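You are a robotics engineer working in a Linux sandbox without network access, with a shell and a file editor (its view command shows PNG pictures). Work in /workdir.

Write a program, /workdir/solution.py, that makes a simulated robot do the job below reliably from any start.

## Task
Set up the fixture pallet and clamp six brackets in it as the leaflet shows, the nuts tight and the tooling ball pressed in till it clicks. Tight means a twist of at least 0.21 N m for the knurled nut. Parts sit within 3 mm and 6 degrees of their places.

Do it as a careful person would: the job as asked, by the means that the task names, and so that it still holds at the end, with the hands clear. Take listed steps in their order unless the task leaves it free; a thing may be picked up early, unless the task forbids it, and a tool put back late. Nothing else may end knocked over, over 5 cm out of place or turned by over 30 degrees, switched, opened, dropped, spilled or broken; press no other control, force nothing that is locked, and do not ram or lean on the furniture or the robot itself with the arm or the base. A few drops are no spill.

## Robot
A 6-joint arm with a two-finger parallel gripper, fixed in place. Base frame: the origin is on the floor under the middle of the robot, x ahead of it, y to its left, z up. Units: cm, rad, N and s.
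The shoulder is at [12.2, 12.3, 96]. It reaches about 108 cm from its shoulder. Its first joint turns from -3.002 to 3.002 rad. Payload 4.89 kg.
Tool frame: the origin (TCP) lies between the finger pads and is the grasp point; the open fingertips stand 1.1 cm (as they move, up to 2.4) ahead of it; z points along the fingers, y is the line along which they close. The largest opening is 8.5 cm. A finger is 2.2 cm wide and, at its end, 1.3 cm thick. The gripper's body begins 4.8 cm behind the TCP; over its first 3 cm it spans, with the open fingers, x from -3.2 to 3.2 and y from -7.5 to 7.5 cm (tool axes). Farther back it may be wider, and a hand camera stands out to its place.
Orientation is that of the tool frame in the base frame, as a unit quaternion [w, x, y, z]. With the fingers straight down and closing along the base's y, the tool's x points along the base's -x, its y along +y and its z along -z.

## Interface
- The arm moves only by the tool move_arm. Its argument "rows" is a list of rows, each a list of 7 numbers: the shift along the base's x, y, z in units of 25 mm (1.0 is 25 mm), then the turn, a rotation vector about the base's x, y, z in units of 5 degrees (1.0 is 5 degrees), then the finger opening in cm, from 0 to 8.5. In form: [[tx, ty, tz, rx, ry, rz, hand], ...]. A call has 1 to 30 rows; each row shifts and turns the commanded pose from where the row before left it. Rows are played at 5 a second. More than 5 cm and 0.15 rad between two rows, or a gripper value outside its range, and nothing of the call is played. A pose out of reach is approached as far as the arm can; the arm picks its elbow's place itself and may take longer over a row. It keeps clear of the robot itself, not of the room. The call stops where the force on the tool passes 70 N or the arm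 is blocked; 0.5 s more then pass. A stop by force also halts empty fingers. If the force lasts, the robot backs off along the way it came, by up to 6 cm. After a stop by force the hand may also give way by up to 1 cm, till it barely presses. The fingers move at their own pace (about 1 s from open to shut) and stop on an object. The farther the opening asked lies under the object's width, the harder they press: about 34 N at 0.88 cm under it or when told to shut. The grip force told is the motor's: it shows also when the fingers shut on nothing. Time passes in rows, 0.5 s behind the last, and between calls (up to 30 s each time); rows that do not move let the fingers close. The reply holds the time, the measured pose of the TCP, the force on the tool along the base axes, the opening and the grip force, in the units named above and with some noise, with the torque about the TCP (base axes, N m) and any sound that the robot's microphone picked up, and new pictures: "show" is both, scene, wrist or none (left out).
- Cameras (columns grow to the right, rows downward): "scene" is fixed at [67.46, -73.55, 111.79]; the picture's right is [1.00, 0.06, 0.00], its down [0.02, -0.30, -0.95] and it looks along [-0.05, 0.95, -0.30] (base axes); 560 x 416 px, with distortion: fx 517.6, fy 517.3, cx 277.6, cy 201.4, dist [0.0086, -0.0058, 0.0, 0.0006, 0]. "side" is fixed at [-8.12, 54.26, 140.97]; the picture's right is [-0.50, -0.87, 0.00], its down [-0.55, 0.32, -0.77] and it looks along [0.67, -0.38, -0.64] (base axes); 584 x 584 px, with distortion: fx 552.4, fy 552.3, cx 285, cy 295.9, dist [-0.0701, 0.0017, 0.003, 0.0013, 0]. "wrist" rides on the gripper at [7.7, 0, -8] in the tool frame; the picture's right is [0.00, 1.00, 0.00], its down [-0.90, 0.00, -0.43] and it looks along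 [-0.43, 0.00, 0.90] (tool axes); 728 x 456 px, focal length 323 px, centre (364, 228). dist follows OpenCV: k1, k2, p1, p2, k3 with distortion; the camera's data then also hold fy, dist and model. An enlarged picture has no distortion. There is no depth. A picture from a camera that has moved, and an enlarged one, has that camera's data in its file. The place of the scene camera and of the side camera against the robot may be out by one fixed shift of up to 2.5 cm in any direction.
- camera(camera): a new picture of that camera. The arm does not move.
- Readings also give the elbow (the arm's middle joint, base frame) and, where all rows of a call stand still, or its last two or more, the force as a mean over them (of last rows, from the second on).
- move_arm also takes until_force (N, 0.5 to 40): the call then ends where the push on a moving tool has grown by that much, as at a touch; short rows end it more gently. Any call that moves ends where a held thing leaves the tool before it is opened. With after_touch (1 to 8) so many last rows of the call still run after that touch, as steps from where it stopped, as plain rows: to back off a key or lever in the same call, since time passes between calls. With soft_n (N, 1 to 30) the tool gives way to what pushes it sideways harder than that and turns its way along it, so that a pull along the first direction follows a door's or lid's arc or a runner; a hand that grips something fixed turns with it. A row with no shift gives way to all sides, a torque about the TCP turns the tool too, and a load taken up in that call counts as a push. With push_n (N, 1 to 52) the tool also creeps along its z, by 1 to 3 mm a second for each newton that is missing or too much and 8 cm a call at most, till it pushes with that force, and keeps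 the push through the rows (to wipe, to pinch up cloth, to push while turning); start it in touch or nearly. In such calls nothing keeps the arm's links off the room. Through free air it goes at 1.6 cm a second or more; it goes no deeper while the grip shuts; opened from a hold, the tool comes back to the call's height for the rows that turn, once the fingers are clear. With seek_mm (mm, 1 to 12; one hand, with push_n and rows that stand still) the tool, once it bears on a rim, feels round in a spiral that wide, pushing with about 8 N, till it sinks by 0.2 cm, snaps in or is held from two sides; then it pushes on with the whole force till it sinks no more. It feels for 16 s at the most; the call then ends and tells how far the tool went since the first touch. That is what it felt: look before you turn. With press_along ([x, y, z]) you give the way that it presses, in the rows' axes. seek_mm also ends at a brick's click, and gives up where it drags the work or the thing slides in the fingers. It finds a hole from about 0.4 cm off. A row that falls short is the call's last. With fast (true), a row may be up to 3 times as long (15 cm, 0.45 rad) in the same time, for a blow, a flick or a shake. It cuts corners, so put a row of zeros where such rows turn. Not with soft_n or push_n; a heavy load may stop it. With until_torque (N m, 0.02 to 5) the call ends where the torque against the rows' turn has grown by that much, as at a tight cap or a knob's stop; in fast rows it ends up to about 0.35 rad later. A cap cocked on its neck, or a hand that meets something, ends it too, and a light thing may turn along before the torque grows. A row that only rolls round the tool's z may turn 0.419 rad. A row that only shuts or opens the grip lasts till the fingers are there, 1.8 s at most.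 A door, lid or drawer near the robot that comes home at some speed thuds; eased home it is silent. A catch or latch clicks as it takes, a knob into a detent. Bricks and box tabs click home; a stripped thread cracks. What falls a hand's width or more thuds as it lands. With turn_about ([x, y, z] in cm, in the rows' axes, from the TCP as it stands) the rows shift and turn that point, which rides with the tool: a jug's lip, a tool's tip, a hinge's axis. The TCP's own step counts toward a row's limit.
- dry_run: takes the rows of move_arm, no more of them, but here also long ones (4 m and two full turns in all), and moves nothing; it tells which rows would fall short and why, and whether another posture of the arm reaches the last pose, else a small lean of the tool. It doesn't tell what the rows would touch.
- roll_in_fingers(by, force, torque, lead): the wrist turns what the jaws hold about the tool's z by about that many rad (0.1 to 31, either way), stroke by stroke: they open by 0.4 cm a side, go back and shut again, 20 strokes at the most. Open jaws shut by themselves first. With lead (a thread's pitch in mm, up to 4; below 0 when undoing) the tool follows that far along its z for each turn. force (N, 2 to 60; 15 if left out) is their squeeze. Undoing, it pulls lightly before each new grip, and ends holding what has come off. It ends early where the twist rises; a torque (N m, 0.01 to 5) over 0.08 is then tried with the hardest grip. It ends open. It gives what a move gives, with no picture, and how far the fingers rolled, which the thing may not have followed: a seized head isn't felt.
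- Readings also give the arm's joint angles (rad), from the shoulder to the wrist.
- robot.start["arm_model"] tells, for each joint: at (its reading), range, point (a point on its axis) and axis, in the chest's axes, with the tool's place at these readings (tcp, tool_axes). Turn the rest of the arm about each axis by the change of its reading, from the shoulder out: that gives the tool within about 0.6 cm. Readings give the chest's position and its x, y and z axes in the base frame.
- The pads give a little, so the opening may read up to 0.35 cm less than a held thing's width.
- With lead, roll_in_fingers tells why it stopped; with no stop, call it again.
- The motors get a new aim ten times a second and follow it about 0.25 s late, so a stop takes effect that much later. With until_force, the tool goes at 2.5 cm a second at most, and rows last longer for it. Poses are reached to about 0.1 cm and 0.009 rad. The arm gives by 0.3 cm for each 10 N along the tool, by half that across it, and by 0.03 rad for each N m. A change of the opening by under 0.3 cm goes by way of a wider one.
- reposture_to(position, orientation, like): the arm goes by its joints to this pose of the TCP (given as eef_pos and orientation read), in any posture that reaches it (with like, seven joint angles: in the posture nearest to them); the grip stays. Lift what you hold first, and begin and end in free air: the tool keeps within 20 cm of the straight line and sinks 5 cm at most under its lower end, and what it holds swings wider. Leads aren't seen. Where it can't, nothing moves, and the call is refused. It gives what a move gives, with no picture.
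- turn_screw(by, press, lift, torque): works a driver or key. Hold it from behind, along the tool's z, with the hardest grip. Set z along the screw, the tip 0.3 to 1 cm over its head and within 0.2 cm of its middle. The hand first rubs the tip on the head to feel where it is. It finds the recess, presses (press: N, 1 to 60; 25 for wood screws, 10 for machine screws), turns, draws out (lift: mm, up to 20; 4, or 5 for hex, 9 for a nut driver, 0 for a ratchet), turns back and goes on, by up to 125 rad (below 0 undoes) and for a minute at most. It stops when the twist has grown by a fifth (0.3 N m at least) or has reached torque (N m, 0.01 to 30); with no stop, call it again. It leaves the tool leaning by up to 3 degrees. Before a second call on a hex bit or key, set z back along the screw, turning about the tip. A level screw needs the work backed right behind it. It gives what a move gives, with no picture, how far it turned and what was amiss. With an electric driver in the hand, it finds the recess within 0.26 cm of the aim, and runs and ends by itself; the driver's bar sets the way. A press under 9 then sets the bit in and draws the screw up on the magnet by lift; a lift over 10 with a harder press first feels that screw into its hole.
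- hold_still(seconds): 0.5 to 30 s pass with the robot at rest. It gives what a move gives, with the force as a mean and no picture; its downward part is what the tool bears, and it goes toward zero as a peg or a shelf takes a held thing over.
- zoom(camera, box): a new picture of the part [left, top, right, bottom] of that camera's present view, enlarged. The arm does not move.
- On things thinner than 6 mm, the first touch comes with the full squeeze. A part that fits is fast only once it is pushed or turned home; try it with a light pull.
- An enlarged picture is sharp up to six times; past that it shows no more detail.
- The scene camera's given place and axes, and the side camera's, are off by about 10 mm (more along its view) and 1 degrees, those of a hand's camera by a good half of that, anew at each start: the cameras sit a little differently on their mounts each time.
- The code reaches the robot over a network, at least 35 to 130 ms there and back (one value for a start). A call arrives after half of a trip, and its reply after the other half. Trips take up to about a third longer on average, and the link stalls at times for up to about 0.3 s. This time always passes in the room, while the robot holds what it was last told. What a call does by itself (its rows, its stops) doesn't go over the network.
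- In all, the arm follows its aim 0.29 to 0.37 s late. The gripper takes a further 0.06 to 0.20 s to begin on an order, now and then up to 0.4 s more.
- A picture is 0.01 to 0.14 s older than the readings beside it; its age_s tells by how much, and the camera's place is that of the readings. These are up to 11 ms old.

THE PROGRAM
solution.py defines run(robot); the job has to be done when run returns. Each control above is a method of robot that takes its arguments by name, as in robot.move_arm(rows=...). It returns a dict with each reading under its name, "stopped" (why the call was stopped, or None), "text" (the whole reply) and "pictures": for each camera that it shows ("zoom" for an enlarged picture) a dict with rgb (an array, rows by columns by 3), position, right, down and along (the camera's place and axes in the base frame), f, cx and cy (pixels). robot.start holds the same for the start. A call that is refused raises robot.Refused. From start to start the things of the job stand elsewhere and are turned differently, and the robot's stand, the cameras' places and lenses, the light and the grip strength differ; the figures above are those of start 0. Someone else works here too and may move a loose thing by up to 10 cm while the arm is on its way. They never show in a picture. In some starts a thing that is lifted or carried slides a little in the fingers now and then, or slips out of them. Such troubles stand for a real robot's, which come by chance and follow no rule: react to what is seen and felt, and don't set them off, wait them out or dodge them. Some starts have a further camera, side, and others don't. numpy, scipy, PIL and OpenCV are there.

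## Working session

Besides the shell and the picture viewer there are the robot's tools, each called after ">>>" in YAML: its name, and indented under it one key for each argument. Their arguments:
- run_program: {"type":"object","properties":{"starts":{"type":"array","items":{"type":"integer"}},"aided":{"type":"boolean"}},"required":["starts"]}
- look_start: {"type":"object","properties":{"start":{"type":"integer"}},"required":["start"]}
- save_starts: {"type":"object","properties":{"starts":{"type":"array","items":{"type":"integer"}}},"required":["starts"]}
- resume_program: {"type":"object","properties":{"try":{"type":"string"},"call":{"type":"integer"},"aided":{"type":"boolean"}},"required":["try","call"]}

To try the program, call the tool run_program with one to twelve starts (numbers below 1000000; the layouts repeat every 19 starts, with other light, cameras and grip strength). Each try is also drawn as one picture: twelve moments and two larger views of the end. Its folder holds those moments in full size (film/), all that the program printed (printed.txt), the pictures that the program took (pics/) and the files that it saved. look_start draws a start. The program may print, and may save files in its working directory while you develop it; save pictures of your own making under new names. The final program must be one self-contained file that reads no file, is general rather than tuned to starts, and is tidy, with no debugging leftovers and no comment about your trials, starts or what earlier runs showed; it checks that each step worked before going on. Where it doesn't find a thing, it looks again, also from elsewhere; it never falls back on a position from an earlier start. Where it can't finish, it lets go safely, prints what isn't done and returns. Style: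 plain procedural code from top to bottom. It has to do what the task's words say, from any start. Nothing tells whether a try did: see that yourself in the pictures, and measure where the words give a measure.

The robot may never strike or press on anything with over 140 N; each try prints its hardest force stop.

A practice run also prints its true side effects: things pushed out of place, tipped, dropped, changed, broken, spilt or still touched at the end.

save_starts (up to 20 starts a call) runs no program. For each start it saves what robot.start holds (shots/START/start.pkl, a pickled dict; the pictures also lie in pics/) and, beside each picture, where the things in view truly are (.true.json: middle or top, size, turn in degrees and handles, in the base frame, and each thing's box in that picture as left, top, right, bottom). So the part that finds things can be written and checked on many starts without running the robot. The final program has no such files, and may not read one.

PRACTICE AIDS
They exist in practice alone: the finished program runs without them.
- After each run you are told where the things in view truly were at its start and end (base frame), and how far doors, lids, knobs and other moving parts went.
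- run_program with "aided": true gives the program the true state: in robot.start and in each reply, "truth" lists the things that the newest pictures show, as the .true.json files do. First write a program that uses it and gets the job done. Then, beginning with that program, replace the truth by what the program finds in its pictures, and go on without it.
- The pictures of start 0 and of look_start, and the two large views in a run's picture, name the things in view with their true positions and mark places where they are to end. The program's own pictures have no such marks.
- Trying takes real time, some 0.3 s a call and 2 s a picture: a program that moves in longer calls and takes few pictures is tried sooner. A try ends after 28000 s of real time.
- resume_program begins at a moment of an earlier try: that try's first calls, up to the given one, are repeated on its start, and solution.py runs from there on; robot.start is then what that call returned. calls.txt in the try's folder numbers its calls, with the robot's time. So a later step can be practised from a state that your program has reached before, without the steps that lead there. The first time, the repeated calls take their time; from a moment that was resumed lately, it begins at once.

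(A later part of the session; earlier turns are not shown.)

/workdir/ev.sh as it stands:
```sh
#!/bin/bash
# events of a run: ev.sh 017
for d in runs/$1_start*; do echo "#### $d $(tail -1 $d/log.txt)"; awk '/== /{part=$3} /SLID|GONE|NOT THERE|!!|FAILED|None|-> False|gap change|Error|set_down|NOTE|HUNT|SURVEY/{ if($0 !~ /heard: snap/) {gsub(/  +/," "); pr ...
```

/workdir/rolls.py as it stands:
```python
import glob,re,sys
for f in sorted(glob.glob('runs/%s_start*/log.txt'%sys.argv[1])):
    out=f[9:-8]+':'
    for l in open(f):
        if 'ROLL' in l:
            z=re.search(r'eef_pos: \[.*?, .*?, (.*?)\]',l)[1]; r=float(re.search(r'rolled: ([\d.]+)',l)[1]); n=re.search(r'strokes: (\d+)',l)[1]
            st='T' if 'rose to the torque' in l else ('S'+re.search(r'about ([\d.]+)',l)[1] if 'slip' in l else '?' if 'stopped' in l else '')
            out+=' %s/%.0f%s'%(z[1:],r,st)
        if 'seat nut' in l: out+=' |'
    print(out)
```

>>> run_program:
  starts: [74,75,76,77,78,79,80,81,82,83,84,85]

```text
start 74: the program ran to its end; ended at 1301 s after 569 calls; force stops 0; side effects: none; picture: runs/024_start74/film.png
truly, at the start (base frame, cm): twin nest middle [61.4, 55.6, 75.7], turned 15.0 degrees; pallet bracket middle [33.9, 56.6, 76.2], turned 39.0 degrees; pallet bracket middle [61.0, 70.2, 75.8], turned -48.0 degrees; strap clamp middle [69.2, 12.5, 74.6], turned 57.0 degrees; thick washer middle [76.0, 20.9, 76.0], turned -45.0 degrees; twin nest middle [68.9, 45.6, 75.7], turned -46.0 degrees; pallet bracket middle [22.1, 52.0, 75.8], turned -112.0 degrees; pallet bracket middle [39.3, 36.1, 75.8], turned 31.0 degrees; strap clamp middle [74.0, 2.5, 74.6], turned 44.0 degrees; thick washer middle [79.5, 17.3, 76.0], turned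 -45.0 degrees; twin nest middle [74.3, 33.5, 75.7], turned -98.0 degrees; pallet bracket middle [39.0, 48.7, 76.2], turned -42.0 degrees; pallet bracket middle [42.0, 57.3, 76.2], turned 98.0 degrees; strap clamp middle [84.6, 4.4, 74.6], turned -152.0 degrees; thick washer middle [83.1, 13.8, 76.0], turned -45.0 degrees; knurled nut middle [78.9, 7.5, 74.9], turned 115.0 degrees
truly, at the end (base frame, cm): twin nest middle [61.4, 24.5, 77.9], turned -45.0 degrees; pallet bracket middle [59.7, 26.2, 78.8], turned -45.0 degrees; pallet bracket middle [46.2, 39.8, 78.8], turned -45.0 degrees; strap clamp middle [54.6, 31.4, 80.6], turned -45.0 degrees; thick washer middle [54.6, 31.3, 81.5], turned 5.0 degrees; twin nest middle [54.7, 31.4, 77.9], turned -45.0 degrees; pallet bracket middle [63.1, 22.8, 78.8], turned -45.0 degrees; pallet bracket middle [53.0, 33.1, 78.8], turned -45.0 degrees; strap clamp middle [47.9, 38.2, 80.6], turned -45.0 degrees; thick washer middle [61.4, 24.6, 81.5], turned -4.0 degrees; twin nest middle [47.9, 38.2, 77.9], turned -45.0 degrees; pallet bracket middle [49.6, 36.5, 78.8], turned -45.0 degrees; pallet bracket middle [56.3, 29.7, 78.8], turned -45.0 degrees; strap clamp middle [61.4, 24.6, 80.6], turned 135.0 degrees; thick washer middle [47.9, 38.1, 81.5], turned 12.0 degrees; knurled nut middle [47.9, 38.1, 82.7], turned 1.0 degrees
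All parts are fitted, tight and checked.

start 75: the program ran to its end; ended at 1272 s after 539 calls; force stops 0; side effects: none; picture: runs/024_start75/film.png
truly, at the start (base frame, cm): twin nest middle [56.2, 36.4, 75.7], turned -163.0 degrees; pallet bracket middle [53.2, 52.7, 75.8], turned -89.0 degrees; pallet bracket middle [32.2, 54.0, 75.8], turned -85.0 degrees; strap clamp middle [84.4, 4.4, 74.6], turned -12.0 degrees; thick washer middle [72.5, 3.2, 76.0], turned -45.0 degrees; twin nest middle [62.0, 24.4, 75.7], turned 61.0 degrees; pallet bracket middle [21.4, 31.3, 75.8], turned 69.0 degrees; pallet bracket middle [33.2, 39.0, 76.2], turned 170.0 degrees; strap clamp middle [66.7, -4.2, 74.6], turned 31.0 degrees; thick washer middle [76.0, -0.3, 76.0], turned -45.0 degrees; twin nest middle [69.4, 14.7, 75.7], turned 140.0 degrees; pallet bracket middle [35.4, 31.0, 76.2], turned -42.0 degrees; pallet bracket middle [22.5, 46.2, 75.8], turned -65.0 degrees; strap clamp middle [71.8, -14.5, 74.6], turned -22.0 degrees; thick washer middle [79.6, -3.9, 76.0], turned -45.0 degrees; knurled nut middle [49.0, 5.2, 74.9], turned -29.0 degrees
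truly, at the end (base frame, cm): twin nest middle [44.4, 20.4, 77.9], turned 135.0 degrees; pallet bracket middle [52.8, 12.0, 78.8], turned -45.0 degrees; pallet bracket middle [42.7, 22.1, 78.8], turned -45.0 degrees; strap clamp middle [51.1, 13.7, 80.6], turned -45.0 degrees; thick washer middle [44.3, 20.5, 81.5], turned 5.0 degrees; twin nest middle [51.1, 13.6, 77.9], turned 135.0 degrees; pallet bracket middle [59.6, 5.2, 78.8], turned -45.0 degrees; pallet bracket middle [56.3, 8.6, 78.8], turned -45.0 degrees; strap clamp middle [44.3, 20.5, 80.6], turned -45.0 degrees; thick washer middle [51.1, 13.6, 81.5], turned 7.0 degrees; twin nest middle [57.9, 6.9, 77.9], turned 135.0 degrees; pallet bracket middle [49.4, 15.3, 78.8], turned -45.0 degrees; pallet bracket middle [46.1, 18.7, 78.8], turned -45.0 degrees; strap clamp middle [57.8, 6.9, 80.6], turned -45.0 degrees; thick washer middle [57.9, 6.9, 81.5], turned 14.0 degrees; knurled nut middle [44.3, 20.4, 82.7], turned 168.0 degrees
All parts are fitted, tight and checked.

start 76: the program ran to its end; ended at 1347 s after 573 calls; force stops 0; side effects: none; picture: runs/024_start76/film.png
truly, at the start (base frame, cm): twin nest middle [58.6, 34.2, 75.7], turned 135.0 degrees; pallet bracket middle [29.7, 47.9, 75.8], turned 128.0 degrees; pallet bracket middle [33.3, 27.7, 76.2], turned 109.0 degrees; strap clamp middle [68.6, -12.5, 74.6], turned 57.0 degrees; thick washer middle [76.0, -0.3, 76.0], turned -45.0 degrees; twin nest middle [66.2, 21.0, 75.7], turned -26.0 degrees; pallet bracket middle [44.6, 31.9, 76.2], turned 158.0 degrees; pallet bracket middle [23.9, 40.2, 75.8], turned 111.0 degrees; strap clamp middle [86.5, -13.9, 74.6], turned -73.0 degrees; thick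 washer middle [79.6, -3.9, 76.0], turned -45.0 degrees; twin nest middle [80.3, 14.6, 75.7], turned 117.0 degrees; pallet bracket middle [48.2, 53.9, 75.8], turned 47.0 degrees; pallet bracket middle [50.1, 44.7, 75.8], turned 128.0 degrees; strap clamp middle [75.8, -18.5, 74.6], turned -165.0 degrees; thick washer middle [83.1, -7.4, 76.0], turned -45.0 degrees; knurled nut middle [59.4, -7.9, 74.9], turned 163.0 degrees
truly, at the end (base frame, cm): twin nest middle [47.9, 16.9, 77.9], turned 135.0 degrees; pallet bracket middle [46.2, 18.5, 78.8], turned -45.0 degrees; pallet bracket middle [56.4, 8.4, 78.8], turned -45.0 degrees; strap clamp middle [47.9, 16.9, 80.6], turned -45.0 degrees; thick washer middle [47.9, 16.9, 81.5], turned 5.0 degrees; twin nest middle [61.4, 3.3, 77.9], turned -45.0 degrees; pallet bracket middle [49.6, 15.2, 78.8], turned -45.0 degrees; pallet bracket middle [59.7, 5.1, 78.8], turned -45.0 degrees; strap clamp middle [61.4, 3.3, 80.6], turned -45.0 degrees; thick washer middle [54.6, 10.1, 81.5], turned 9.0 degrees; twin nest middle [54.7, 10.1, 77.9], turned 135.0 degrees; pallet bracket middle [63.1, 1.6, 78.8], turned -45.0 degrees; pallet bracket middle [53.1, 11.8, 78.8], turned -45.0 degrees; strap clamp middle [54.6, 10.0, 80.6], turned 135.0 degrees; thick washer middle [61.5, 3.3, 81.5], turned 16.0 degrees; knurled nut middle [61.4, 3.3, 82.7], turned 11.0 degrees
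All parts are fitted, tight and checked.

start 77: the program ran to its end; ended at 1318 s after 551 calls; force stops 0; side effects: none; picture: runs/024_start77/film.png
truly, at the start (base frame, cm): twin nest middle [63.1, 40.8, 75.7], turned 61.0 degrees; pallet bracket middle [31.8, 53.8, 75.8], turned -147.0 degrees; pallet bracket middle [44.3, 65.5, 75.8], turned -109.0 degrees; strap clamp middle [73.4, 6.1, 74.6], turned -4.0 degrees; thick washer middle [79.5, 10.3, 76.0], turned -45.0 degrees; twin nest middle [70.7, 29.7, 75.7], turned -31.0 degrees; pallet bracket middle [38.2, 40.9, 76.2], turned 127.0 degrees; pallet bracket middle [59.3, 52.8, 75.8], turned -83.0 degrees; strap clamp middle [75.9, 21.0, 74.6], turned 78.0 degrees; thick washer middle [83.1, 6.7, 76.0], turned -45.0 degrees; twin nest middle [85.9, 25.1, 75.7], turned 142.0 degrees; pallet bracket middle [24.4, 46.5, 75.8], turned -106.0 degrees; pallet bracket middle [46.0, 46.6, 76.2], turned -120.0 degrees; strap clamp middle [81.9, -6.9, 74.6], turned 166.0 degrees; thick washer middle [86.6, 3.2, 76.0], turned -45.0 degrees; knurled nut middle [94.9, 5.3, 74.9], turned 29.0 degrees
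truly, at the end (base frame, cm): twin nest middle [51.4, 27.5, 77.9], turned -45.0 degrees; pallet bracket middle [53.1, 25.8, 78.8], turned -45.0 degrees; pallet bracket middle [49.7, 29.3, 78.8], turned -45.0 degrees; strap clamp middle [51.4, 27.6, 80.6], turned -45.0 degrees; thick washer middle [51.4, 27.4, 81.5], turned 11.0 degrees; twin nest middle [65.0, 13.9, 77.9], turned -45.0 degrees; pallet bracket middle [56.5, 22.4, 78.8], turned -45.0 degrees; pallet bracket middle [59.9, 19.0, 78.8], turned -45.0 degrees; strap clamp middle [58.3, 20.7, 80.6], turned -45.0 degrees; thick washer middle [58.1, 20.7, 81.5], turned 7.0 degrees; twin nest middle [58.2, 20.7, 77.9], turned 135.0 degrees; pallet bracket middle [66.7, 12.2, 78.8], turned -45.0 degrees; pallet bracket middle [63.3, 15.6, 78.8], turned -45.0 degrees; strap clamp middle [65.1, 13.9, 80.6], turned 135.0 degrees; thick washer middle [64.9, 13.9, 81.5], turned 6.0 degrees; knurled nut middle [65.0, 13.9, 82.7], turned -90.0 degrees
All parts are fitted, tight and checked.

start 78: the program ran to its end; ended at 1332 s after 581 calls; force stops 0; side effects: none; picture: runs/024_start78/film.png
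truly, at the start (base frame, cm): twin nest middle [64.7, 57.3, 75.7], turned -47.0 degrees; pallet bracket middle [38.3, 42.0, 75.8], turned -122.0 degrees; pallet bracket middle [46.0, 35.5, 75.8], turned -165.0 degrees; strap clamp middle [58.9, 21.0, 74.6], turned -53.0 degrees; thick washer middle [79.5, 24.4, 76.0], turned -45.0 degrees; twin nest middle [72.7, 47.7, 75.7], turned -44.0 degrees; pallet bracket middle [38.4, 57.6, 76.2], turned -54.0 degrees; pallet bracket middle [23.1, 59.7, 75.8], turned 153.0 degrees; strap clamp middle [86.7, 8.3, 74.6], turned 59.0 degrees; thick washer middle [83.1, 20.9, 76.0], turned -45.0 degrees; twin nest middle [99.2, 28.2, 75.7], turned -32.0 degrees; pallet bracket middle [59.7, 66.3, 75.8], turned -132.0 degrees; pallet bracket middle [36.8, 72.2, 75.8], turned -173.0 degrees; strap clamp middle [71.9, 16.1, 74.6], turned -159.0 degrees; thick washer middle [86.6, 17.3, 76.0], turned -45.0 degrees; knurled nut middle [83.2, 49.3, 74.9], turned 174.0 degrees
truly, at the end (base frame, cm): twin nest middle [58.2, 34.9, 77.9], turned -45.0 degrees; pallet bracket middle [63.3, 29.8, 78.8], turned -45.0 degrees; pallet bracket middle [56.6, 36.6, 78.8], turned -45.0 degrees; strap clamp middle [58.1, 34.9, 80.6], turned -45.0 degrees; thick washer middle [65.0, 28.1, 81.5], turned 3.0 degrees; twin nest middle [51.4, 41.6, 77.9], turned -45.0 degrees; pallet bracket middle [59.9, 33.2, 78.8], turned -45.0 degrees; pallet bracket middle [53.0, 39.9, 78.8], turned -45.0 degrees; strap clamp middle [65.0, 28.2, 80.6], turned 135.0 degrees; thick washer middle [58.2, 34.8, 81.5], turned 6.0 degrees; twin nest middle [65.0, 28.1, 77.9], turned -45.0 degrees; pallet bracket middle [66.7, 26.4, 78.8], turned -45.0 degrees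; pallet bracket middle [49.7, 43.3, 78.8], turned -45.0 degrees; strap clamp middle [51.3, 41.7, 80.6], turned 135.0 degrees; thick washer middle [51.4, 41.6, 81.5], turned 14.0 degrees; knurled nut middle [65.0, 28.1, 82.7], turned 14.0 degrees
All parts are fitted, tight and checked.

start 79: the program ran to its end; ended at 1329 s after 555 calls; force stops 0; side effects: none; picture: runs/024_start79/film.png
truly, at the start (base frame, cm): twin nest middle [62.2, 47.7, 75.7], turned 138.0 degrees; pallet bracket middle [39.7, 55.7, 76.2], turned 127.0 degrees; pallet bracket middle [34.5, 64.2, 75.8], turned -98.0 degrees; strap clamp middle [70.6, 10.0, 74.6], turned 41.0 degrees; thick washer middle [79.5, 17.3, 76.0], turned -45.0 degrees; twin nest middle [73.2, 42.4, 75.7], turned -60.0 degrees; pallet bracket middle [63.3, 56.7, 75.8], turned 45.0 degrees; pallet bracket middle [55.1, 63.5, 75.8], turned -170.0 degrees; strap clamp middle [75.7, 5.6, 74.6], turned 37.0 degrees; thick washer middle [83.1, 13.8, 76.0], turned -45.0 degrees; twin nest middle [107.0, 32.0, 75.7], turned -94.0 degrees; pallet bracket middle [36.7, 46.5, 76.2], turned 31.0 degrees; pallet bracket middle [41.6, 31.6, 75.8], turned 34.0 degrees; strap clamp middle [79.5, 31.4, 74.6], turned 5.0 degrees; thick washer middle [86.6, 10.3, 76.0], turned -45.0 degrees; knurled nut middle [83.9, 23.3, 74.9], turned -26.0 degrees
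truly, at the end (base frame, cm): twin nest middle [51.4, 34.6, 77.9], turned 135.0 degrees; pallet bracket middle [63.3, 22.7, 78.8], turned -45.0 degrees; pallet bracket middle [53.1, 32.9, 78.8], turned -45.0 degrees; strap clamp middle [65.0, 20.9, 80.6], turned -45.0 degrees; thick washer middle [58.1, 27.8, 81.5], turned 6.0 degrees; twin nest middle [58.2, 27.8, 77.9], turned -45.0 degrees; pallet bracket middle [49.7, 36.3, 78.8], turned -45.0 degrees; pallet bracket middle [66.7, 19.3, 78.8], turned -45.0 degrees; strap clamp middle [58.2, 27.8, 80.6], turned -45.0 degrees; thick washer middle [51.3, 34.6, 81.5], turned 12.0 degrees; twin nest middle [65.0, 21.0, 77.9], turned -45.0 degrees; pallet bracket middle [56.5, 29.5, 78.8], turned -45.0 degrees; pallet bracket middle [59.9, 26.1, 78.8], turned -45.0 degrees; strap clamp middle [51.5, 34.6, 80.6], turned -45.0 degrees; thick washer middle [65.0, 21.0, 81.5], turned 10.0 degrees; knurled nut middle [58.2, 27.8, 82.7], turned -172.0 degrees
All parts are fitted, tight and checked.

start 80: the program ran to its end; ended at 1403 s after 585 calls; force stops 0; side effects: none; picture: runs/024_start80/film.png
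truly, at the start (base frame, cm): twin nest middle [64.3, 56.1, 75.7], turned 121.0 degrees; pallet bracket middle [35.4, 59.4, 76.2], turned -50.0 degrees; pallet bracket middle [31.3, 66.5, 75.8], turned 158.0 degrees; strap clamp middle [73.7, 14.4, 74.6], turned 11.0 degrees; thick washer middle [79.5, 24.4, 76.0], turned -45.0 degrees; twin nest middle [72.3, 46.7, 75.7], turned -58.0 degrees; pallet bracket middle [54.7, 72.0, 75.8], turned -166.0 degrees; pallet bracket middle [41.9, 80.3, 75.8], turned -6.0 degrees; strap clamp middle [78.8, 5.3, 74.6], turned -27.0 degrees; thick washer middle [83.1, 20.9, 76.0], turned -45.0 degrees; twin nest middle [82.7, 36.8, 75.7], turned 34.0 degrees; pallet bracket middle [36.2, 45.1, 75.8], turned 44.0 degrees; pallet bracket middle [25.6, 62.4, 75.8], turned 49.0 degrees; strap clamp middle [85.3, 10.4, 74.6], turned 2.0 degrees; thick washer middle [86.6, 17.3, 76.0], turned -45.0 degrees; knurled nut middle [62.6, 44.7, 74.9], turned -118.0 degrees
truly, at the end (base frame, cm): twin nest middle [58.2, 34.9, 77.9], turned 135.0 degrees; pallet bracket middle [56.5, 36.5, 78.8], turned -45.0 degrees; pallet bracket middle [59.9, 33.2, 78.8], turned -45.0 degrees; strap clamp middle [51.4, 41.6, 80.6], turned -45.0 degrees; thick washer middle [64.9, 28.0, 81.5], turned -1.0 degrees; twin nest middle [65.0, 28.0, 77.9], turned -45.0 degrees; pallet bracket middle [63.3, 29.8, 78.8], turned -45.0 degrees; pallet bracket middle [49.7, 43.3, 78.8], turned -45.0 degrees; strap clamp middle [65.0, 28.0, 80.6], turned -45.0 degrees; thick washer middle [58.2, 34.9, 81.5], turned 3.0 degrees; twin nest middle [51.4, 41.7, 77.9], turned 135.0 degrees; pallet bracket middle [66.7, 26.4, 78.8], turned -45.0 degrees; pallet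 bracket middle [53.2, 40.0, 78.8], turned -45.0 degrees; strap clamp middle [58.2, 34.8, 80.6], turned -45.0 degrees; thick washer middle [51.4, 41.6, 81.5], turned 9.0 degrees; knurled nut middle [51.4, 41.6, 82.7], turned 77.0 degrees
All parts are fitted, tight and checked.

start 81: the program ran to its end; ended at 1210 s after 492 calls; force stops 0; side effects: none; picture: runs/024_start81/film.png
truly, at the start (base frame, cm): twin nest middle [57.1, 59.4, 75.7], turned -145.0 degrees; pallet bracket middle [53.6, 71.3, 75.8], turned 144.0 degrees; pallet bracket middle [45.3, 54.9, 75.8], turned 134.0 degrees; strap clamp middle [58.0, 22.8, 74.6], turned -43.0 degrees; thick washer middle [76.0, 27.9, 76.0], turned -45.0 degrees; twin nest middle [67.3, 52.7, 75.7], turned -43.0 degrees; pallet bracket middle [35.1, 59.6, 76.2], turned -45.0 degrees; pallet bracket middle [25.5, 68.7, 75.8], turned 130.0 degrees; strap clamp middle [72.0, 17.9, 74.6], turned 66.0 degrees; thick washer middle [79.5, 24.4, 76.0], turned -45.0 degrees; twin nest middle [74.3, 41.8, 75.7], turned -57.0 degrees; pallet bracket middle [33.1, 75.1, 75.8], turned -41.0 degrees; pallet bracket middle [26.1, 57.9, 75.8], turned -138.0 degrees; strap clamp middle [75.1, 11.6, 74.6], turned 43.0 degrees; thick washer middle [83.1, 20.9, 76.0], turned -45.0 degrees; knurled nut middle [81.5, 36.1, 74.9], turned -27.0 degrees
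truly, at the end (base frame, cm): twin nest middle [54.7, 38.4, 77.9], turned 135.0 degrees; pallet bracket middle [59.8, 33.4, 78.8], turned -45.0 degrees; pallet bracket middle [53.0, 40.1, 78.8], turned -45.0 degrees; strap clamp middle [61.5, 31.7, 80.6], turned -45.0 degrees; thick washer middle [47.8, 45.2, 81.5], turned 10.0 degrees; twin nest middle [61.5, 31.6, 77.9], turned -45.0 degrees; pallet bracket middle [49.7, 43.5, 78.8], turned -45.0 degrees; pallet bracket middle [63.2, 30.0, 78.8], turned -45.0 degrees; strap clamp middle [47.9, 45.2, 80.6], turned -45.0 degrees; thick washer middle [54.7, 38.4, 81.5], turned 6.0 degrees; twin nest middle [47.9, 45.2, 77.9], turned -45.0 degrees; pallet bracket middle [46.2, 46.9, 78.8], turned -45.0 degrees; pallet bracket middle [56.4, 36.7, 78.8], turned -45.0 degrees; strap clamp middle [54.7, 38.4, 80.6], turned -45.0 degrees; thick washer middle [61.4, 31.6, 81.5], turned -45.0 degrees; knurled nut middle [47.9, 45.2, 82.7], turned -160.0 degrees
All parts are fitted, tight and checked.

start 82: the program ran to its end; ended at 1332 s after 528 calls; force stops 0; side effects: none; picture: runs/024_start82/film.png
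truly, at the start (base frame, cm): twin nest middle [51.5, 53.2, 75.7], turned -115.0 degrees; pallet bracket middle [23.6, 50.7, 75.8], turned 23.0 degrees; pallet bracket middle [35.1, 64.6, 76.2], turned 124.0 degrees; strap clamp middle [64.8, 16.1, 74.6], turned -171.0 degrees; thick washer middle [72.5, 24.4, 76.0], turned -45.0 degrees; twin nest middle [66.2, 47.4, 75.7], turned 52.0 degrees; pallet bracket middle [27.6, 57.3, 76.2], turned -88.0 degrees; pallet bracket middle [52.9, 66.1, 75.8], turned 91.0 degrees; strap clamp middle [80.0, 26.7, 74.6], turned -88.0 degrees; thick washer middle [76.0, 20.9, 76.0], turned -45.0 degrees; twin nest middle [76.8, 39.2, 75.7], turned 135.0 degrees; pallet bracket middle [35.4, 52.3, 76.2], turned -42.0 degrees; pallet bracket middle [41.4, 59.3, 76.2], turned -133.0 degrees; strap clamp middle [74.3, 9.7, 74.6], turned -136.0 degrees; thick washer middle [79.5, 17.3, 76.0], turned -45.0 degrees; knurled nut middle [87.3, 23.0, 74.9], turned 31.0 degrees
truly, at the end (base frame, cm): twin nest middle [51.1, 34.9, 77.9], turned -45.0 degrees; pallet bracket middle [56.2, 29.8, 78.8], turned -45.0 degrees; pallet bracket middle [49.4, 36.6, 78.8], turned -45.0 degrees; strap clamp middle [51.2, 34.9, 80.6], turned 135.0 degrees; thick washer middle [51.1, 34.9, 81.5], turned 9.0 degrees; twin nest middle [57.9, 28.1, 77.9], turned -45.0 degrees; pallet bracket middle [52.8, 33.2, 78.8], turned -45.0 degrees; pallet bracket middle [42.7, 43.3, 78.8], turned -45.0 degrees; strap clamp middle [57.9, 28.1, 80.6], turned 135.0 degrees; thick washer middle [57.9, 28.1, 81.5], turned 2.0 degrees; twin nest middle [44.3, 41.6, 77.9], turned 135.0 degrees; pallet bracket middle [46.0, 39.9, 78.8], turned -45.0 degrees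; pallet bracket middle [59.6, 26.4, 78.8], turned -45.0 degrees; strap clamp middle [44.3, 41.6, 80.6], turned 135.0 degrees; thick washer middle [44.3, 41.6, 81.5], turned 10.0 degrees; knurled nut middle [44.3, 41.7, 82.7], turned -109.0 degrees
All parts are fitted, tight and checked.

start 83: the program ran to its end; ended at 1287 s after 537 calls; force stops 0; side effects: none; picture: runs/024_start83/film.png
truly, at the start (base frame, cm): twin nest middle [53.0, 46.2, 75.7], turned -37.0 degrees; pallet bracket middle [28.0, 65.0, 75.8], turned 97.0 degrees; pallet bracket middle [32.8, 46.7, 76.2], turned 61.0 degrees; strap clamp middle [65.0, 11.9, 74.6], turned 33.0 degrees; thick washer middle [72.5, 17.3, 76.0], turned -45.0 degrees; twin nest middle [65.4, 39.4, 75.7], turned 154.0 degrees; pallet bracket middle [18.1, 53.4, 75.8], turned 121.0 degrees; pallet bracket middle [38.8, 69.1, 75.8], turned -142.0 degrees; strap clamp middle [69.5, 7.4, 74.6], turned 45.0 degrees; thick washer middle [76.0, 13.8, 76.0], turned -45.0 degrees; twin nest middle [78.2, 30.1, 75.7], turned 7.0 degrees; pallet bracket middle [46.0, 62.8, 75.8], turned -57.0 degrees; pallet bracket middle [52.0, 58.8, 75.8], turned -150.0 degrees; strap clamp middle [72.4, -0.3, 74.6], turned 151.0 degrees; thick washer middle [79.6, 10.2, 76.0], turned -43.0 degrees; knurled nut middle [92.7, 24.5, 74.9], turned 23.0 degrees
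truly, at the end (base frame, cm): twin nest middle [44.4, 34.6, 77.9], turned -45.0 degrees; pallet bracket middle [49.4, 29.5, 78.8], turned -45.0 degrees; pallet bracket middle [59.6, 19.4, 78.8], turned -45.0 degrees; strap clamp middle [57.9, 21.1, 80.6], turned -45.0 degrees; thick washer middle [51.1, 27.8, 81.5], turned 5.0 degrees; twin nest middle [57.9, 21.0, 77.9], turned 135.0 degrees; pallet bracket middle [52.8, 26.1, 78.8], turned -45.0 degrees; pallet bracket middle [56.2, 22.7, 78.8], turned -45.0 degrees; strap clamp middle [51.1, 27.8, 80.6], turned -45.0 degrees; thick washer middle [44.3, 34.5, 81.5], turned 6.0 degrees; twin nest middle [51.1, 27.8, 77.9], turned -45.0 degrees; pallet bracket middle [46.1, 32.9, 78.8], turned -45.0 degrees; pallet bracket middle [42.7, 36.3, 78.8], turned -45.0 degrees; strap clamp middle [44.3, 34.6, 80.6], turned 135.0 degrees; thick washer middle [57.9, 21.0, 81.5], turned 10.0 degrees; knurled nut middle [44.3, 34.6, 82.7], turned -104.0 degrees
All parts are fitted, tight and checked.

start 84: the program ran to its end; ended at 1254 s after 530 calls; force stops 0; side effects: none; picture: runs/024_start84/film.png
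truly, at the start (base frame, cm): twin nest middle [50.4, 55.6, 75.7], turned -133.0 degrees; pallet bracket middle [21.7, 62.2, 75.8], turned -107.0 degrees; pallet bracket middle [41.3, 63.7, 75.8], turned -27.0 degrees; strap clamp middle [77.3, 15.0, 74.6], turned 139.0 degrees; thick washer middle [68.9, 13.8, 76.0], turned -45.0 degrees; twin nest middle [64.1, 33.9, 75.7], turned 42.0 degrees; pallet bracket middle [39.2, 19.4, 75.8], turned -132.0 degrees; pallet bracket middle [26.3, 34.6, 75.8], turned 15.0 degrees; strap clamp middle [81.5, 1.8, 74.6], turned 99.0 degrees; thick washer middle [72.5, 10.3, 76.0], turned -45.0 degrees; twin nest middle [66.6, 21.8, 75.7], turned 130.0 degrees; pallet bracket middle [36.6, 55.7, 76.2], turned 29.0 degrees; pallet bracket middle [24.2, 46.1, 76.2], turned 136.0 degrees; strap clamp middle [68.2, -3.8, 74.6], turned -132.0 degrees; thick washer middle [76.0, 6.7, 76.0], turned -45.0 degrees; knurled nut middle [63.0, 1.9, 74.9], turned 175.0 degrees
truly, at the end (base frame, cm): twin nest middle [47.6, 24.3, 77.9], turned 135.0 degrees; pallet bracket middle [39.1, 32.8, 78.8], turned -45.0 degrees; pallet bracket middle [52.7, 19.2, 78.8], turned -45.0 degrees; strap clamp middle [47.5, 24.3, 80.6], turned 135.0 degrees; thick washer middle [47.5, 24.2, 81.5], turned 13.0 degrees; twin nest middle [40.8, 31.1, 77.9], turned 135.0 degrees; pallet bracket middle [56.1, 15.8, 78.8], turned -45.0 degrees; pallet bracket middle [42.5, 29.4, 78.8], turned -45.0 degrees; strap clamp middle [54.3, 17.5, 80.6], turned 135.0 degrees; thick washer middle [54.4, 17.5, 81.5], turned 10.0 degrees; twin nest middle [54.4, 17.5, 77.9], turned 135.0 degrees; pallet bracket middle [45.8, 26.0, 78.8], turned -45.0 degrees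; pallet bracket middle [49.2, 22.6, 78.8], turned -45.0 degrees; strap clamp middle [40.7, 31.1, 80.6], turned 135.0 degrees; thick washer middle [40.8, 31.0, 81.5], turned 8.0 degrees; knurled nut middle [40.8, 31.0, 82.7], turned 69.0 degrees
All parts are fitted, tight and checked.

start 85: the program ran to its end; ended at 1364 s after 558 calls; force stops 0; side effects: none; picture: runs/024_start85/film.png
truly, at the start (base frame, cm): twin nest middle [59.0, 61.6, 75.7], turned 117.0 degrees; pallet bracket middle [37.5, 51.4, 76.2], turned 149.0 degrees; pallet bracket middle [28.4, 57.5, 75.8], turned 35.0 degrees; strap clamp middle [71.3, 10.0, 74.6], turned 45.0 degrees; thick washer middle [79.5, 17.3, 76.0], turned -45.0 degrees; twin nest middle [65.5, 43.8, 75.7], turned -146.0 degrees; pallet bracket middle [53.0, 70.7, 75.8], turned 150.0 degrees; pallet bracket middle [69.7, 53.2, 75.8], turned 51.0 degrees; strap clamp middle [75.9, 6.6, 74.6], turned 43.0 degrees; thick washer middle [83.0, 13.8, 76.0], turned -46.0 degrees; twin nest middle [75.3, 32.1, 75.7], turned -111.0 degrees; pallet bracket middle [45.3, 28.9, 75.8], turned -114.0 degrees; pallet bracket middle [46.9, 52.5, 76.2], turned -132.0 degrees; strap clamp middle [89.8, 32.2, 74.6], turned -102.0 degrees; thick washer middle [86.6, 10.3, 76.0], turned -45.0 degrees; knurled nut middle [97.0, 29.4, 74.9], turned -156.0 degrees
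truly, at the end (base frame, cm): twin nest middle [65.0, 21.0, 77.9], turned 135.0 degrees; pallet bracket middle [63.3, 22.7, 78.8], turned -45.0 degrees; pallet bracket middle [49.6, 36.3, 78.8], turned -45.0 degrees; strap clamp middle [64.9, 21.0, 80.6], turned -45.0 degrees; thick washer middle [58.2, 27.7, 81.5], turned 8.0 degrees; twin nest middle [51.4, 34.6, 77.9], turned -45.0 degrees; pallet bracket middle [60.0, 26.1, 78.8], turned -45.0 degrees; pallet bracket middle [53.1, 32.9, 78.8], turned -45.0 degrees; strap clamp middle [58.1, 27.8, 80.6], turned -45.0 degrees; thick washer middle [51.4, 34.6, 81.5], turned 12.0 degrees; twin nest middle [58.2, 27.8, 77.9], turned -45.0 degrees; pallet bracket middle [56.6, 29.5, 78.8], turned -45.0 degrees; pallet bracket middle [66.7, 19.3, 78.8], turned -45.0 degrees; strap clamp middle [51.4, 34.7, 80.6], turned 135.0 degrees; thick washer middle [65.0, 21.0, 81.5], turned 10.0 degrees; knurled nut middle [65.0, 21.0, 82.7], turned 70.0 degrees
All parts are fitted, tight and checked.
```

```bash
cd /workdir; ./ev.sh 024 200 | grep -v 'set_down\|SURVEY' | cut -c1-130 | head -90; python3 rolls.py 024; grep -h 'seat ball\|snap' runs/024_*/log.txt | cut -c1-150 | awk '/seat/{print}'; grep -c snap runs/024_*/log.txt | tr '\n' ' '
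```

```text
#### runs/024_start74  569 END real 1481 {'holder': 1}
 52 look strap NOT THERE [-48.6 -1.0 -2.2 y92] 0.73  <>
 52 lacking ['strap'] NOTE <>
#### runs/024_start75  539 END real 1454 {'holder': 1}
#### runs/024_start76  573 END real 1516 {'holder': 1}
 361 pick -> False gap 3.52 <strap>
#### runs/024_start77  551 END real 1516 {'holder': 1}
#### runs/024_start78  581 END real 1556 {'holder': 1}
 277 held 0.81 [ 0.17 0. -0.33 0. -0.47 0.49] SLID  <bracket>
#### runs/024_start79  555 END real 1526 {'holder': 1}
 148 look bracket NOT THERE [-14.4 -9.1 -2.2 y79] 0.20  <bracket>
 158 HUNT bracket r 12 0.83 [-11.6 -8.0 -2.2 y79] 34s <bracket>
 167 HUNT bracket r 2 0.95 [-11.6 -8.0 -2.3 y-101] 11s <bracket>
 167 pick -> False gap 8.51 <bracket>
#### runs/024_start80  585 END real 1520 {'holder': 1}
 159 NOTE descent stop [-0.12 -0.08 1.41 0.16 -0.38 -0.16] [-0.1, -0.8, 1.3] [0.03, -0.04, 0.01] gap 7.33 <bracket>
 160 NOTE descent stop [-0.04 -0.05 1.4 0.29 -0.29 -0.02] [-1.6, -1.2, 1.5] [0.11, -0.01, -0.04] gap 7.33 <bracket>
 161 NOTE closed to 0.0 <bracket>
 163 NOTE close_on failed <bracket>
 163 pick -> False gap 7.33 <bracket>
 166 look bracket NOT THERE [-41.4 3.3 -2.2 y-157] 0.13  <bracket>
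 176 HUNT bracket r 12 0.80 [-41.4 7.0 -2.2 y-157] 32s <bracket>
 185 HUNT bracket r 2 0.91 [-41.4 7.0 -2.2 y23] 8s <bracket>
 185 pick -> False gap 8.52 <bracket>
 251 held 0.86 [ 0.16 0.01 -0.34 0.28 -0.49 0.32] SLID  <bracket>
 265 look bracket NOT THERE [-43.7 20.5 -2.2 y-141] 0.48  <bracket>
 275 HUNT bracket r 12 0.76 [-43.7 20.6 -2.2 y-141] 16s <bracket>
 284 HUNT bracket r 2 0.80 [-43.7 20.6 -2.2 y-141] 8s <bracket>
 284 pick -> False gap 8.49 <bracket>
 287 look bracket NOT THERE [-43.7 20.6 -2.2 y-141] 0.47  <bracket>
#### runs/024_start81  492 END real 1332 {'holder': 1}
#### runs/024_start82  528 END real 1538 {'holder': 1}
 170 held 0.83 [-0.03 0.09 0.27 -1.14 -0.84 0.57] SLID  <bracket>
 265 !! move_arm stopped in row 12: the held thing left the tool; the commanded pose is [] [72.57, 35.97, 82.64] 0.0 [-1.2, -0.3, 
 265 gap change 2.83 0.0 at [14.4 16.0 6.4 y-140 t180] <strap>
 265 insert -> False gap 0.0 <strap>
 275 HUNT strap r 12 0.64 [23.6 13.1 -1.2 y62 t4] 14s <strap>
 284 HUNT strap r 2 0.78 [23.5 13.1 -1.2 y-118 t4] 6s <strap>
#### runs/024_start83  537 END real 1519 {'holder': 1}
 328 held 0.94 [-0.07 -0. 0.52 -0.11 0.28 -0.02] SLID  <strap>
 391 held 0.91 [-0.2 0. 0.32 -0.02 -0.72 0.01] SLID  <washer>
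#### runs/024_start84  530 END real 1462 {'holder': 1}
#### runs/024_start85  558 END real 1557 {'holder': 1}
 225 look bracket NOT THERE [-9.9 26.0 -2.2 y96] 0.00  <bracket>
 235 HUNT bracket r 12 0.80 [-17.6 22.7 -2.3 y-84] 21s <bracket>
 244 HUNT bracket r 2 0.94 [-17.6 22.7 -2.3 y96] 9s <bracket>
 244 pick -> False gap 8.48 <bracket>
 292 held 0.87 [ 0.09 0. -0.34 -0.01 -0.59 -0.22] SLID  <bracket>
start74: 4.7/19 4.53/16 4.57/0T | 4.56/19 4.39/15T | 4.69/19 4.39/15T |
start75: 4.71/19 4.52/15T | 4.78/19 4.65/15T | 4.67/19 4.38/15T |
start76: 4.66/19 4.36/15T | 4.72/19 4.36/15T | 4.68/19 4.38/15T |
start77: 4.73/19 4.43/15T | 4.7/19 4.41/15T | 4.72/19 4.6/15T |
start78: 4.62/19 4.45/16 4.55/0T | 4.65/19 4.32/15T | 4.75/19 4.44/15T |
start79: 4.73/19 4.48/15T | 4.59/19 4.26/15T | 4.69/19 4.42/15T |
start80: 4.72/19 4.37/15T | 4.44/19 4.08/16 4.12/0T | 4.62/19 4.38/15T |
start81: 4.56/18 4.3/15T | 4.65/19 4.3/15T | 4.7/19 4.37/15T |
start82: 4.69/18 4.4/16 4.41/0T | 4.7/19 4.55/15T | 4.75/19 4.55/15T |
start83: 4.7/19 4.43/15T | 4.73/19 4.6/15T | 4.7/19 4.36/15T |
start84: 4.64/19 4.48/15T | 4.64/19 4.36/15T | 4.68/19 4.42/15T |
start85: 4.75/19 4.46/16 4.45/0T | 4.8/19 4.6/15T | 4.67/19 4.27/15T |
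 568    seat ball [ 0.    0.01  0.05  0.    0.   -0.  ] 0.84 
 538    seat ball [-0.   -0.01 -0.02  0.    0.   -0.  ] 0.81 
 572    seat ball [-0.   -0.01 -0.03  0.    0.    0.  ] 0.80 
 550    seat ball [-0.02 -0.01 -0.03  0.    0.   -0.  ] 0.83 
 580    seat ball [ 0.01 -0.05  0.14  0.    0.   -0.  ] 0.81 
 554    seat ball [-0.   -0.01 -0.01  0.    0.   -0.  ] 0.80 
 584    seat ball [-0.01  0.03  0.13  0.    0.   -0.  ] 0.88 
 491    seat ball [-0.02 -0.01 -0.02  0.    0.   -0.  ] 0.80 
 527    seat ball [-0.03 -0.01  0.15  0.    0.    0.  ] 0.82 
 536    seat ball [-0.02 -0.01 -0.05  0.    0.    0.  ] 0.80 
 529    seat ball [-0.01 -0.01 -0.05  0.    0.   -0.  ] 0.82 
 557    seat ball [ 0.   -0.   -0.03  0.    0.   -0.  ] 0.81 
runs/024_start74/log.txt:1 runs/024_start75/log.txt:1 runs/024_start76/log.txt:1 runs/024_start77/log.txt:1 runs/024_start78/log.txt:1 runs/024_start79/log.txt:1 runs/024_start80/log.txt:1 runs/024_start81/log.txt:1 runs/024_start82/log.txt:1 runs/024_start83/log.txt:1 runs/024_start84/log.txt:1 runs/024_start85/log.txt:1 
```

View /workdir/runs/024_start80/film.png

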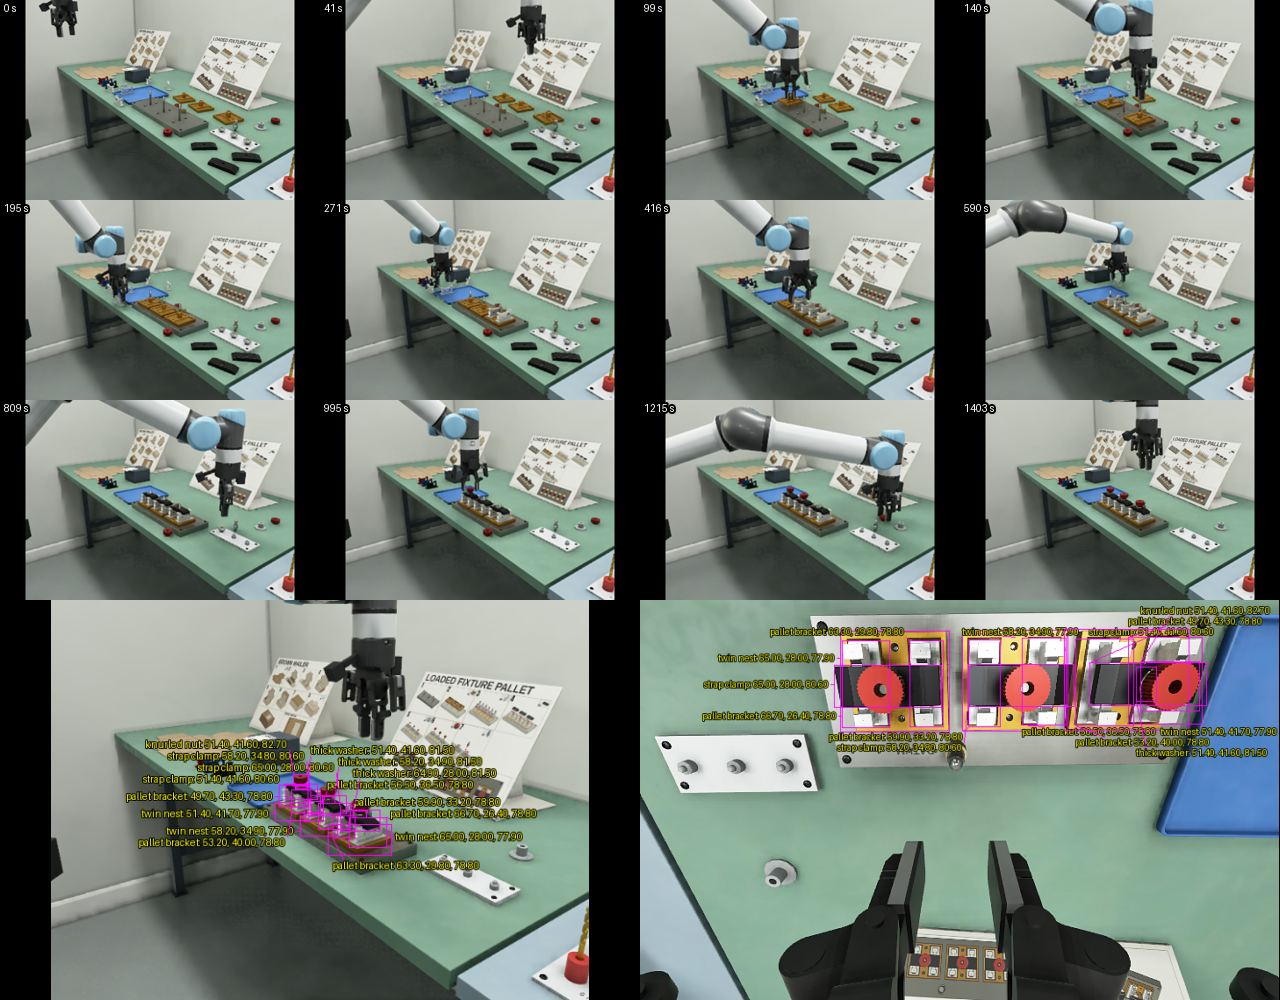

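```bash
cd /workdir; sed -n 1,14p runs/024_start74/log.txt | cut -c1-220; grep -n -A12 'SURVEY' runs/024_start74/log.txt | tail -14 | cut -c1-200; grep -B6 -A12 'pick -> False' runs/024_start76/log.txt | cut -c1-170; cat dev_drop.py dev_fast.py; cat slips.py
```

```text
  12 calibrate True [54.64 31.36 76.23] -45.097823364141384
  30 SURVEY 95s
  30     nest 0.84@[12.4 15.4 -2.2 y127] 0.83@[-0.1 20.2 -2.2 y179] 0.79@[-12.4 21.8 -2.2 y60]
  30     nut 0.96@[29.3 32.3 -2.2 y45] 0.93@[34.0 0.3 -2.2 y45] 0.93@[8.9 25.0 -2.2 y45]
  30     strap 0.90@[23.5 -3.0 -2.2 y102] 0.90@[34.1 -6.7 -2.2 y89] 0.38@[-48.6 -1.0 -2.2 y92]
  30     bracket 0.74@[-27.3 9.3 -1.7 y143] 0.74@[-32.6 3.1 -1.8 y84] 0.74@[-23.4 1.2 -1.8 y-177] 0.71@[-14.2 -7.5 -2.2 y76] 0.69@[-37.7 -8.5 -2.0 y113] 0.61@[-23.0 32.0 -2.2 y178] 0.47@[-59.1 16.2 -2.2 y89]
  30     holder 0.77@[27.5 22.3 -2.2 y45]
  30     washer 0.78@[27.5 7.7 -0.5 y45] 0.65@[32.4 7.7 -0.5 y45] 0.62@[22.6 7.8 -0.8 y45] 0.51@[-60.2 12.3 -1.4 y45] 0.43@[-60.4 19.1 -0.5 y45] 0.40@[-48.8 1.7 -1.5 y45] 0.36@[-62.1 17.8 -2.2 y45]
  30     ball 0.63@[18.1 -6.2 -2.2 y45] 0.45@[-54.5 -2.7 -2.2 y45] 0.42@[-58.9 12.6 -2.2 y45] 0.39@[-39.8 -9.8 -2.1 y45] 0.38@[20.6 31.1 -2.1 y45] 0.37@[-48.6 2.2 -2.2 y45] 0.36@[17.7 31.3 -2.1 y45] 0.35@[22.8 8.0 -2.2 y
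  33    look bracket [-37.6 -8.5 -2.2 y-67] 0.85 moved [   0.02   -0.05   -0.24 -179.93] [0.96, 0.36] 
  37    look washer [32.5 7.8 -0.5 y45] 0.96 moved [ 0.12 -0.01 -0.05  0.  ]  
  41    look ball [18.1 -6.1 -2.2 y45] 0.84 moved [ 0.06 -0.01  0.   -0.  ]  
  44    look washer [22.5 7.8 -0.7 y45] 0.96 moved [-0.01  0.08  0.06 -0.  ]  
  48    look bracket [-23.1 31.9 -2.2 y177] 0.89 moved [-0.09 -0.02 -0.   -0.13] [0.53, 0.83] 
--
98: 348 SURVEY 1s
99- 348     strap 0.91@[40.2 2.1 -2.2 y73]
100- 348    lacking [] 
101- 348 == strap [40.2 2.1 -2.2 y73] to [9.6 -0.0 3.8 y0] sim 551 real 728
102- 351    look strap [40.2 2.2 -2.2 y73] 0.93 moved [ 0.03  0.02  0.   -0.25]  
103- 351    grasp cost 1.35 fit 1 w 2.8 open 4.3 lean 0 posture [14.  -0.6]
104- 360    held 0.76 [-0.01 -0.04  0.01 -0.14  0.54  0.02]  
105- 363    lower 8 True from [-0.    0.04] to [-0.01  0.    0.02  0.07  0.36 -0.03] [0.1, 0.8, 1.4]
106- 366    seat strap [-0.01  0.05  0.04  0.    0.   -0.12] 0.97 
107- 370    seat strap [ 0.04  0.09 -0.06  0.    0.    0.24] 0.95 
108- 373    seat strap [-0.03  0.04 -0.08  0.    0.    0.  ] 0.91 
109- 376    seat strap [ 0.01  0.06 -0.08  0.    0.   -0.12] 0.86 
110- 376 == washer [32.5 7.8 -0.5 y45] to [-9.6 -0.0 5.0 y90] sim 596 real 808
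 346    seat strap [-0.06 -0.06  0.01  0.    0.   -0.21] 0.95 
 346 == strap [39.5 5.5 -2.2 y152] to [9.6 0.0 3.8 y-0] sim 588 real 763
 349    look strap [39.4 5.5 -2.2 y152] 0.75 moved [-0.    0.04 -0.   -0.01]  
 353    look strap [39.4 5.5 -2.2 y152] 0.99 moved [-0.01 -0.01  0.   -0.15]  
 357    look strap [39.5 5.5 -2.2 y152] 0.79 moved [-0.   -0.04 -0.    0.17]  
 361    look strap [39.4 5.5 -2.2 y152] 0.94 moved [-0.01  0.01  0.   -0.19]  
 361    pick -> False gap 3.52
 361 == strap [39.4 5.5 -2.2 y152] to [9.6 0.0 3.8 y-0] sim 620 real 813
 365    look strap [39.5 5.5 -2.2 y152] 0.93 moved [ 0.01  0.   -0.   -0.04]  
 369    look strap [39.5 5.5 -2.2 y152] 0.79 moved [-0.   -0.01 -0.    0.09]  
 373    look strap [39.5 5.5 -2.2 y152] 0.93 moved [-0.01 -0.    0.   -0.06]  
 373    grasp cost 4.56 fit 0 w 2.8 open 3.5 lean -40 posture [16.93 -2.12]
 378    set_down at [31.2 -1.2 -2.2 y-178] lean -29 0s
 382    held 0.92 [-0.06  0.01  0.   -0.03  0.19 -0.35]  
 386 == strap [31.2 -1.2 -2.2 y-178] to [9.6 0.0 3.8 y-0] sim 665 real 862
 390    look strap [31.0 -1.2 -2.2 y-178] 0.93 moved [-0.12  0.12  0.   -0.45]  
 401    held 0.82 [-0.1  -0.04  0.1   0.03  0.18  0.02]  
 403    lower 8 True from [-0.04  0.02] to [-0.05 -0.02 -0.09  0.16  0.25  0.2 ] [0.0, 0.0, -2.0]
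 406    seat strap [-0.09 -0.    0.    0.    0.    0.21] 0.94 
# deliberately let parts go while they are lifted or carried, as a slip would
import os
_rng=np.random.default_rng(int.from_bytes(os.urandom(4),'little')); G['drops']={}; G['drop']=None
CHANCE={'nest':.08,'bracket':.12,'strap':.17,'washer':.17,'nut':.25,'ball':.7}
@wrapped('close_on')
def _(old,cell,g):
    r=old(cell,g); k=g['kind']; d=G['drops']; G['drop']=None
    if r and d.get(k,0)<1 and sum(d.values())<3+(k=='ball') and _rng.random()<CHANCE[k]:
        d[k]=1; G['drop']=[int(_rng.choice([4,5,7,8,9,10,11,12,13])),g['width']]
    return r
_getattr=Count.__getattr__
def _sab(s,k):
    f=_getattr(s,k)
    def g(**kw):
        if k=='move_arm' and G['drop'] and G['cell']['grasp']:
            left,w=G['drop']; rows=kw['rows']
            if left>=len(rows): G['drop'][0]-=len(rows)
            else:
                G['drop']=None; rows=[r[:6]+[w+2 if i>=left else r[6]] for i,r in enumerate((rows+[[0.]*7]*3)[:left+3])][:30]
                f(**dict(kw,rows=rows)); r=dict(f(rows=[[0.]*6+[0.0]]*2,show='none')); r['stopped']='the held thing left the tool'
                log('   NOTE SABOTAGE drop at',inP(G['cell'],flat_pose(*r['eef_pos']))); return r
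        return f(**kw)
    return g
Count.__getattr__=_sab
def fasten(cell,place,target,_old=fasten):
    if cell['grasp']['kind']=='ball': return _old(cell,place,target)
    let_go(cell,4.2); cell['placed'].append(('nut',target))
import glob,re,sys
for f in sorted(glob.glob('runs/0[12][0-9]_start*/log.txt')):
    if int(f[5:8])<17 or int(f[5:8])==19: continue
    L=open(f).read().split('\n'); cur=None; sab=-1
    for i,l in enumerate(L):
        if ' == ' in l: cur=l; 
        if 'SABOTAGE' in l: sab=l.split()[0]
        m=re.search(r'gap change ([\d.]+) ([-\d.]+) at (\[.*?\])',l)
        if m and l.split()[0]!=sab and cur:
            nxt=[x for x in L[i:i+12] if 'HUNT' in x][:2]
            print(f[5:-8],cur.split('==')[1].split('sim')[0].strip(),'| gap',m[1],m[2],'at',m[3].split(' y')[0],'|',nxt[-1].split('HUNT')[1][:60] if nxt else '')
```

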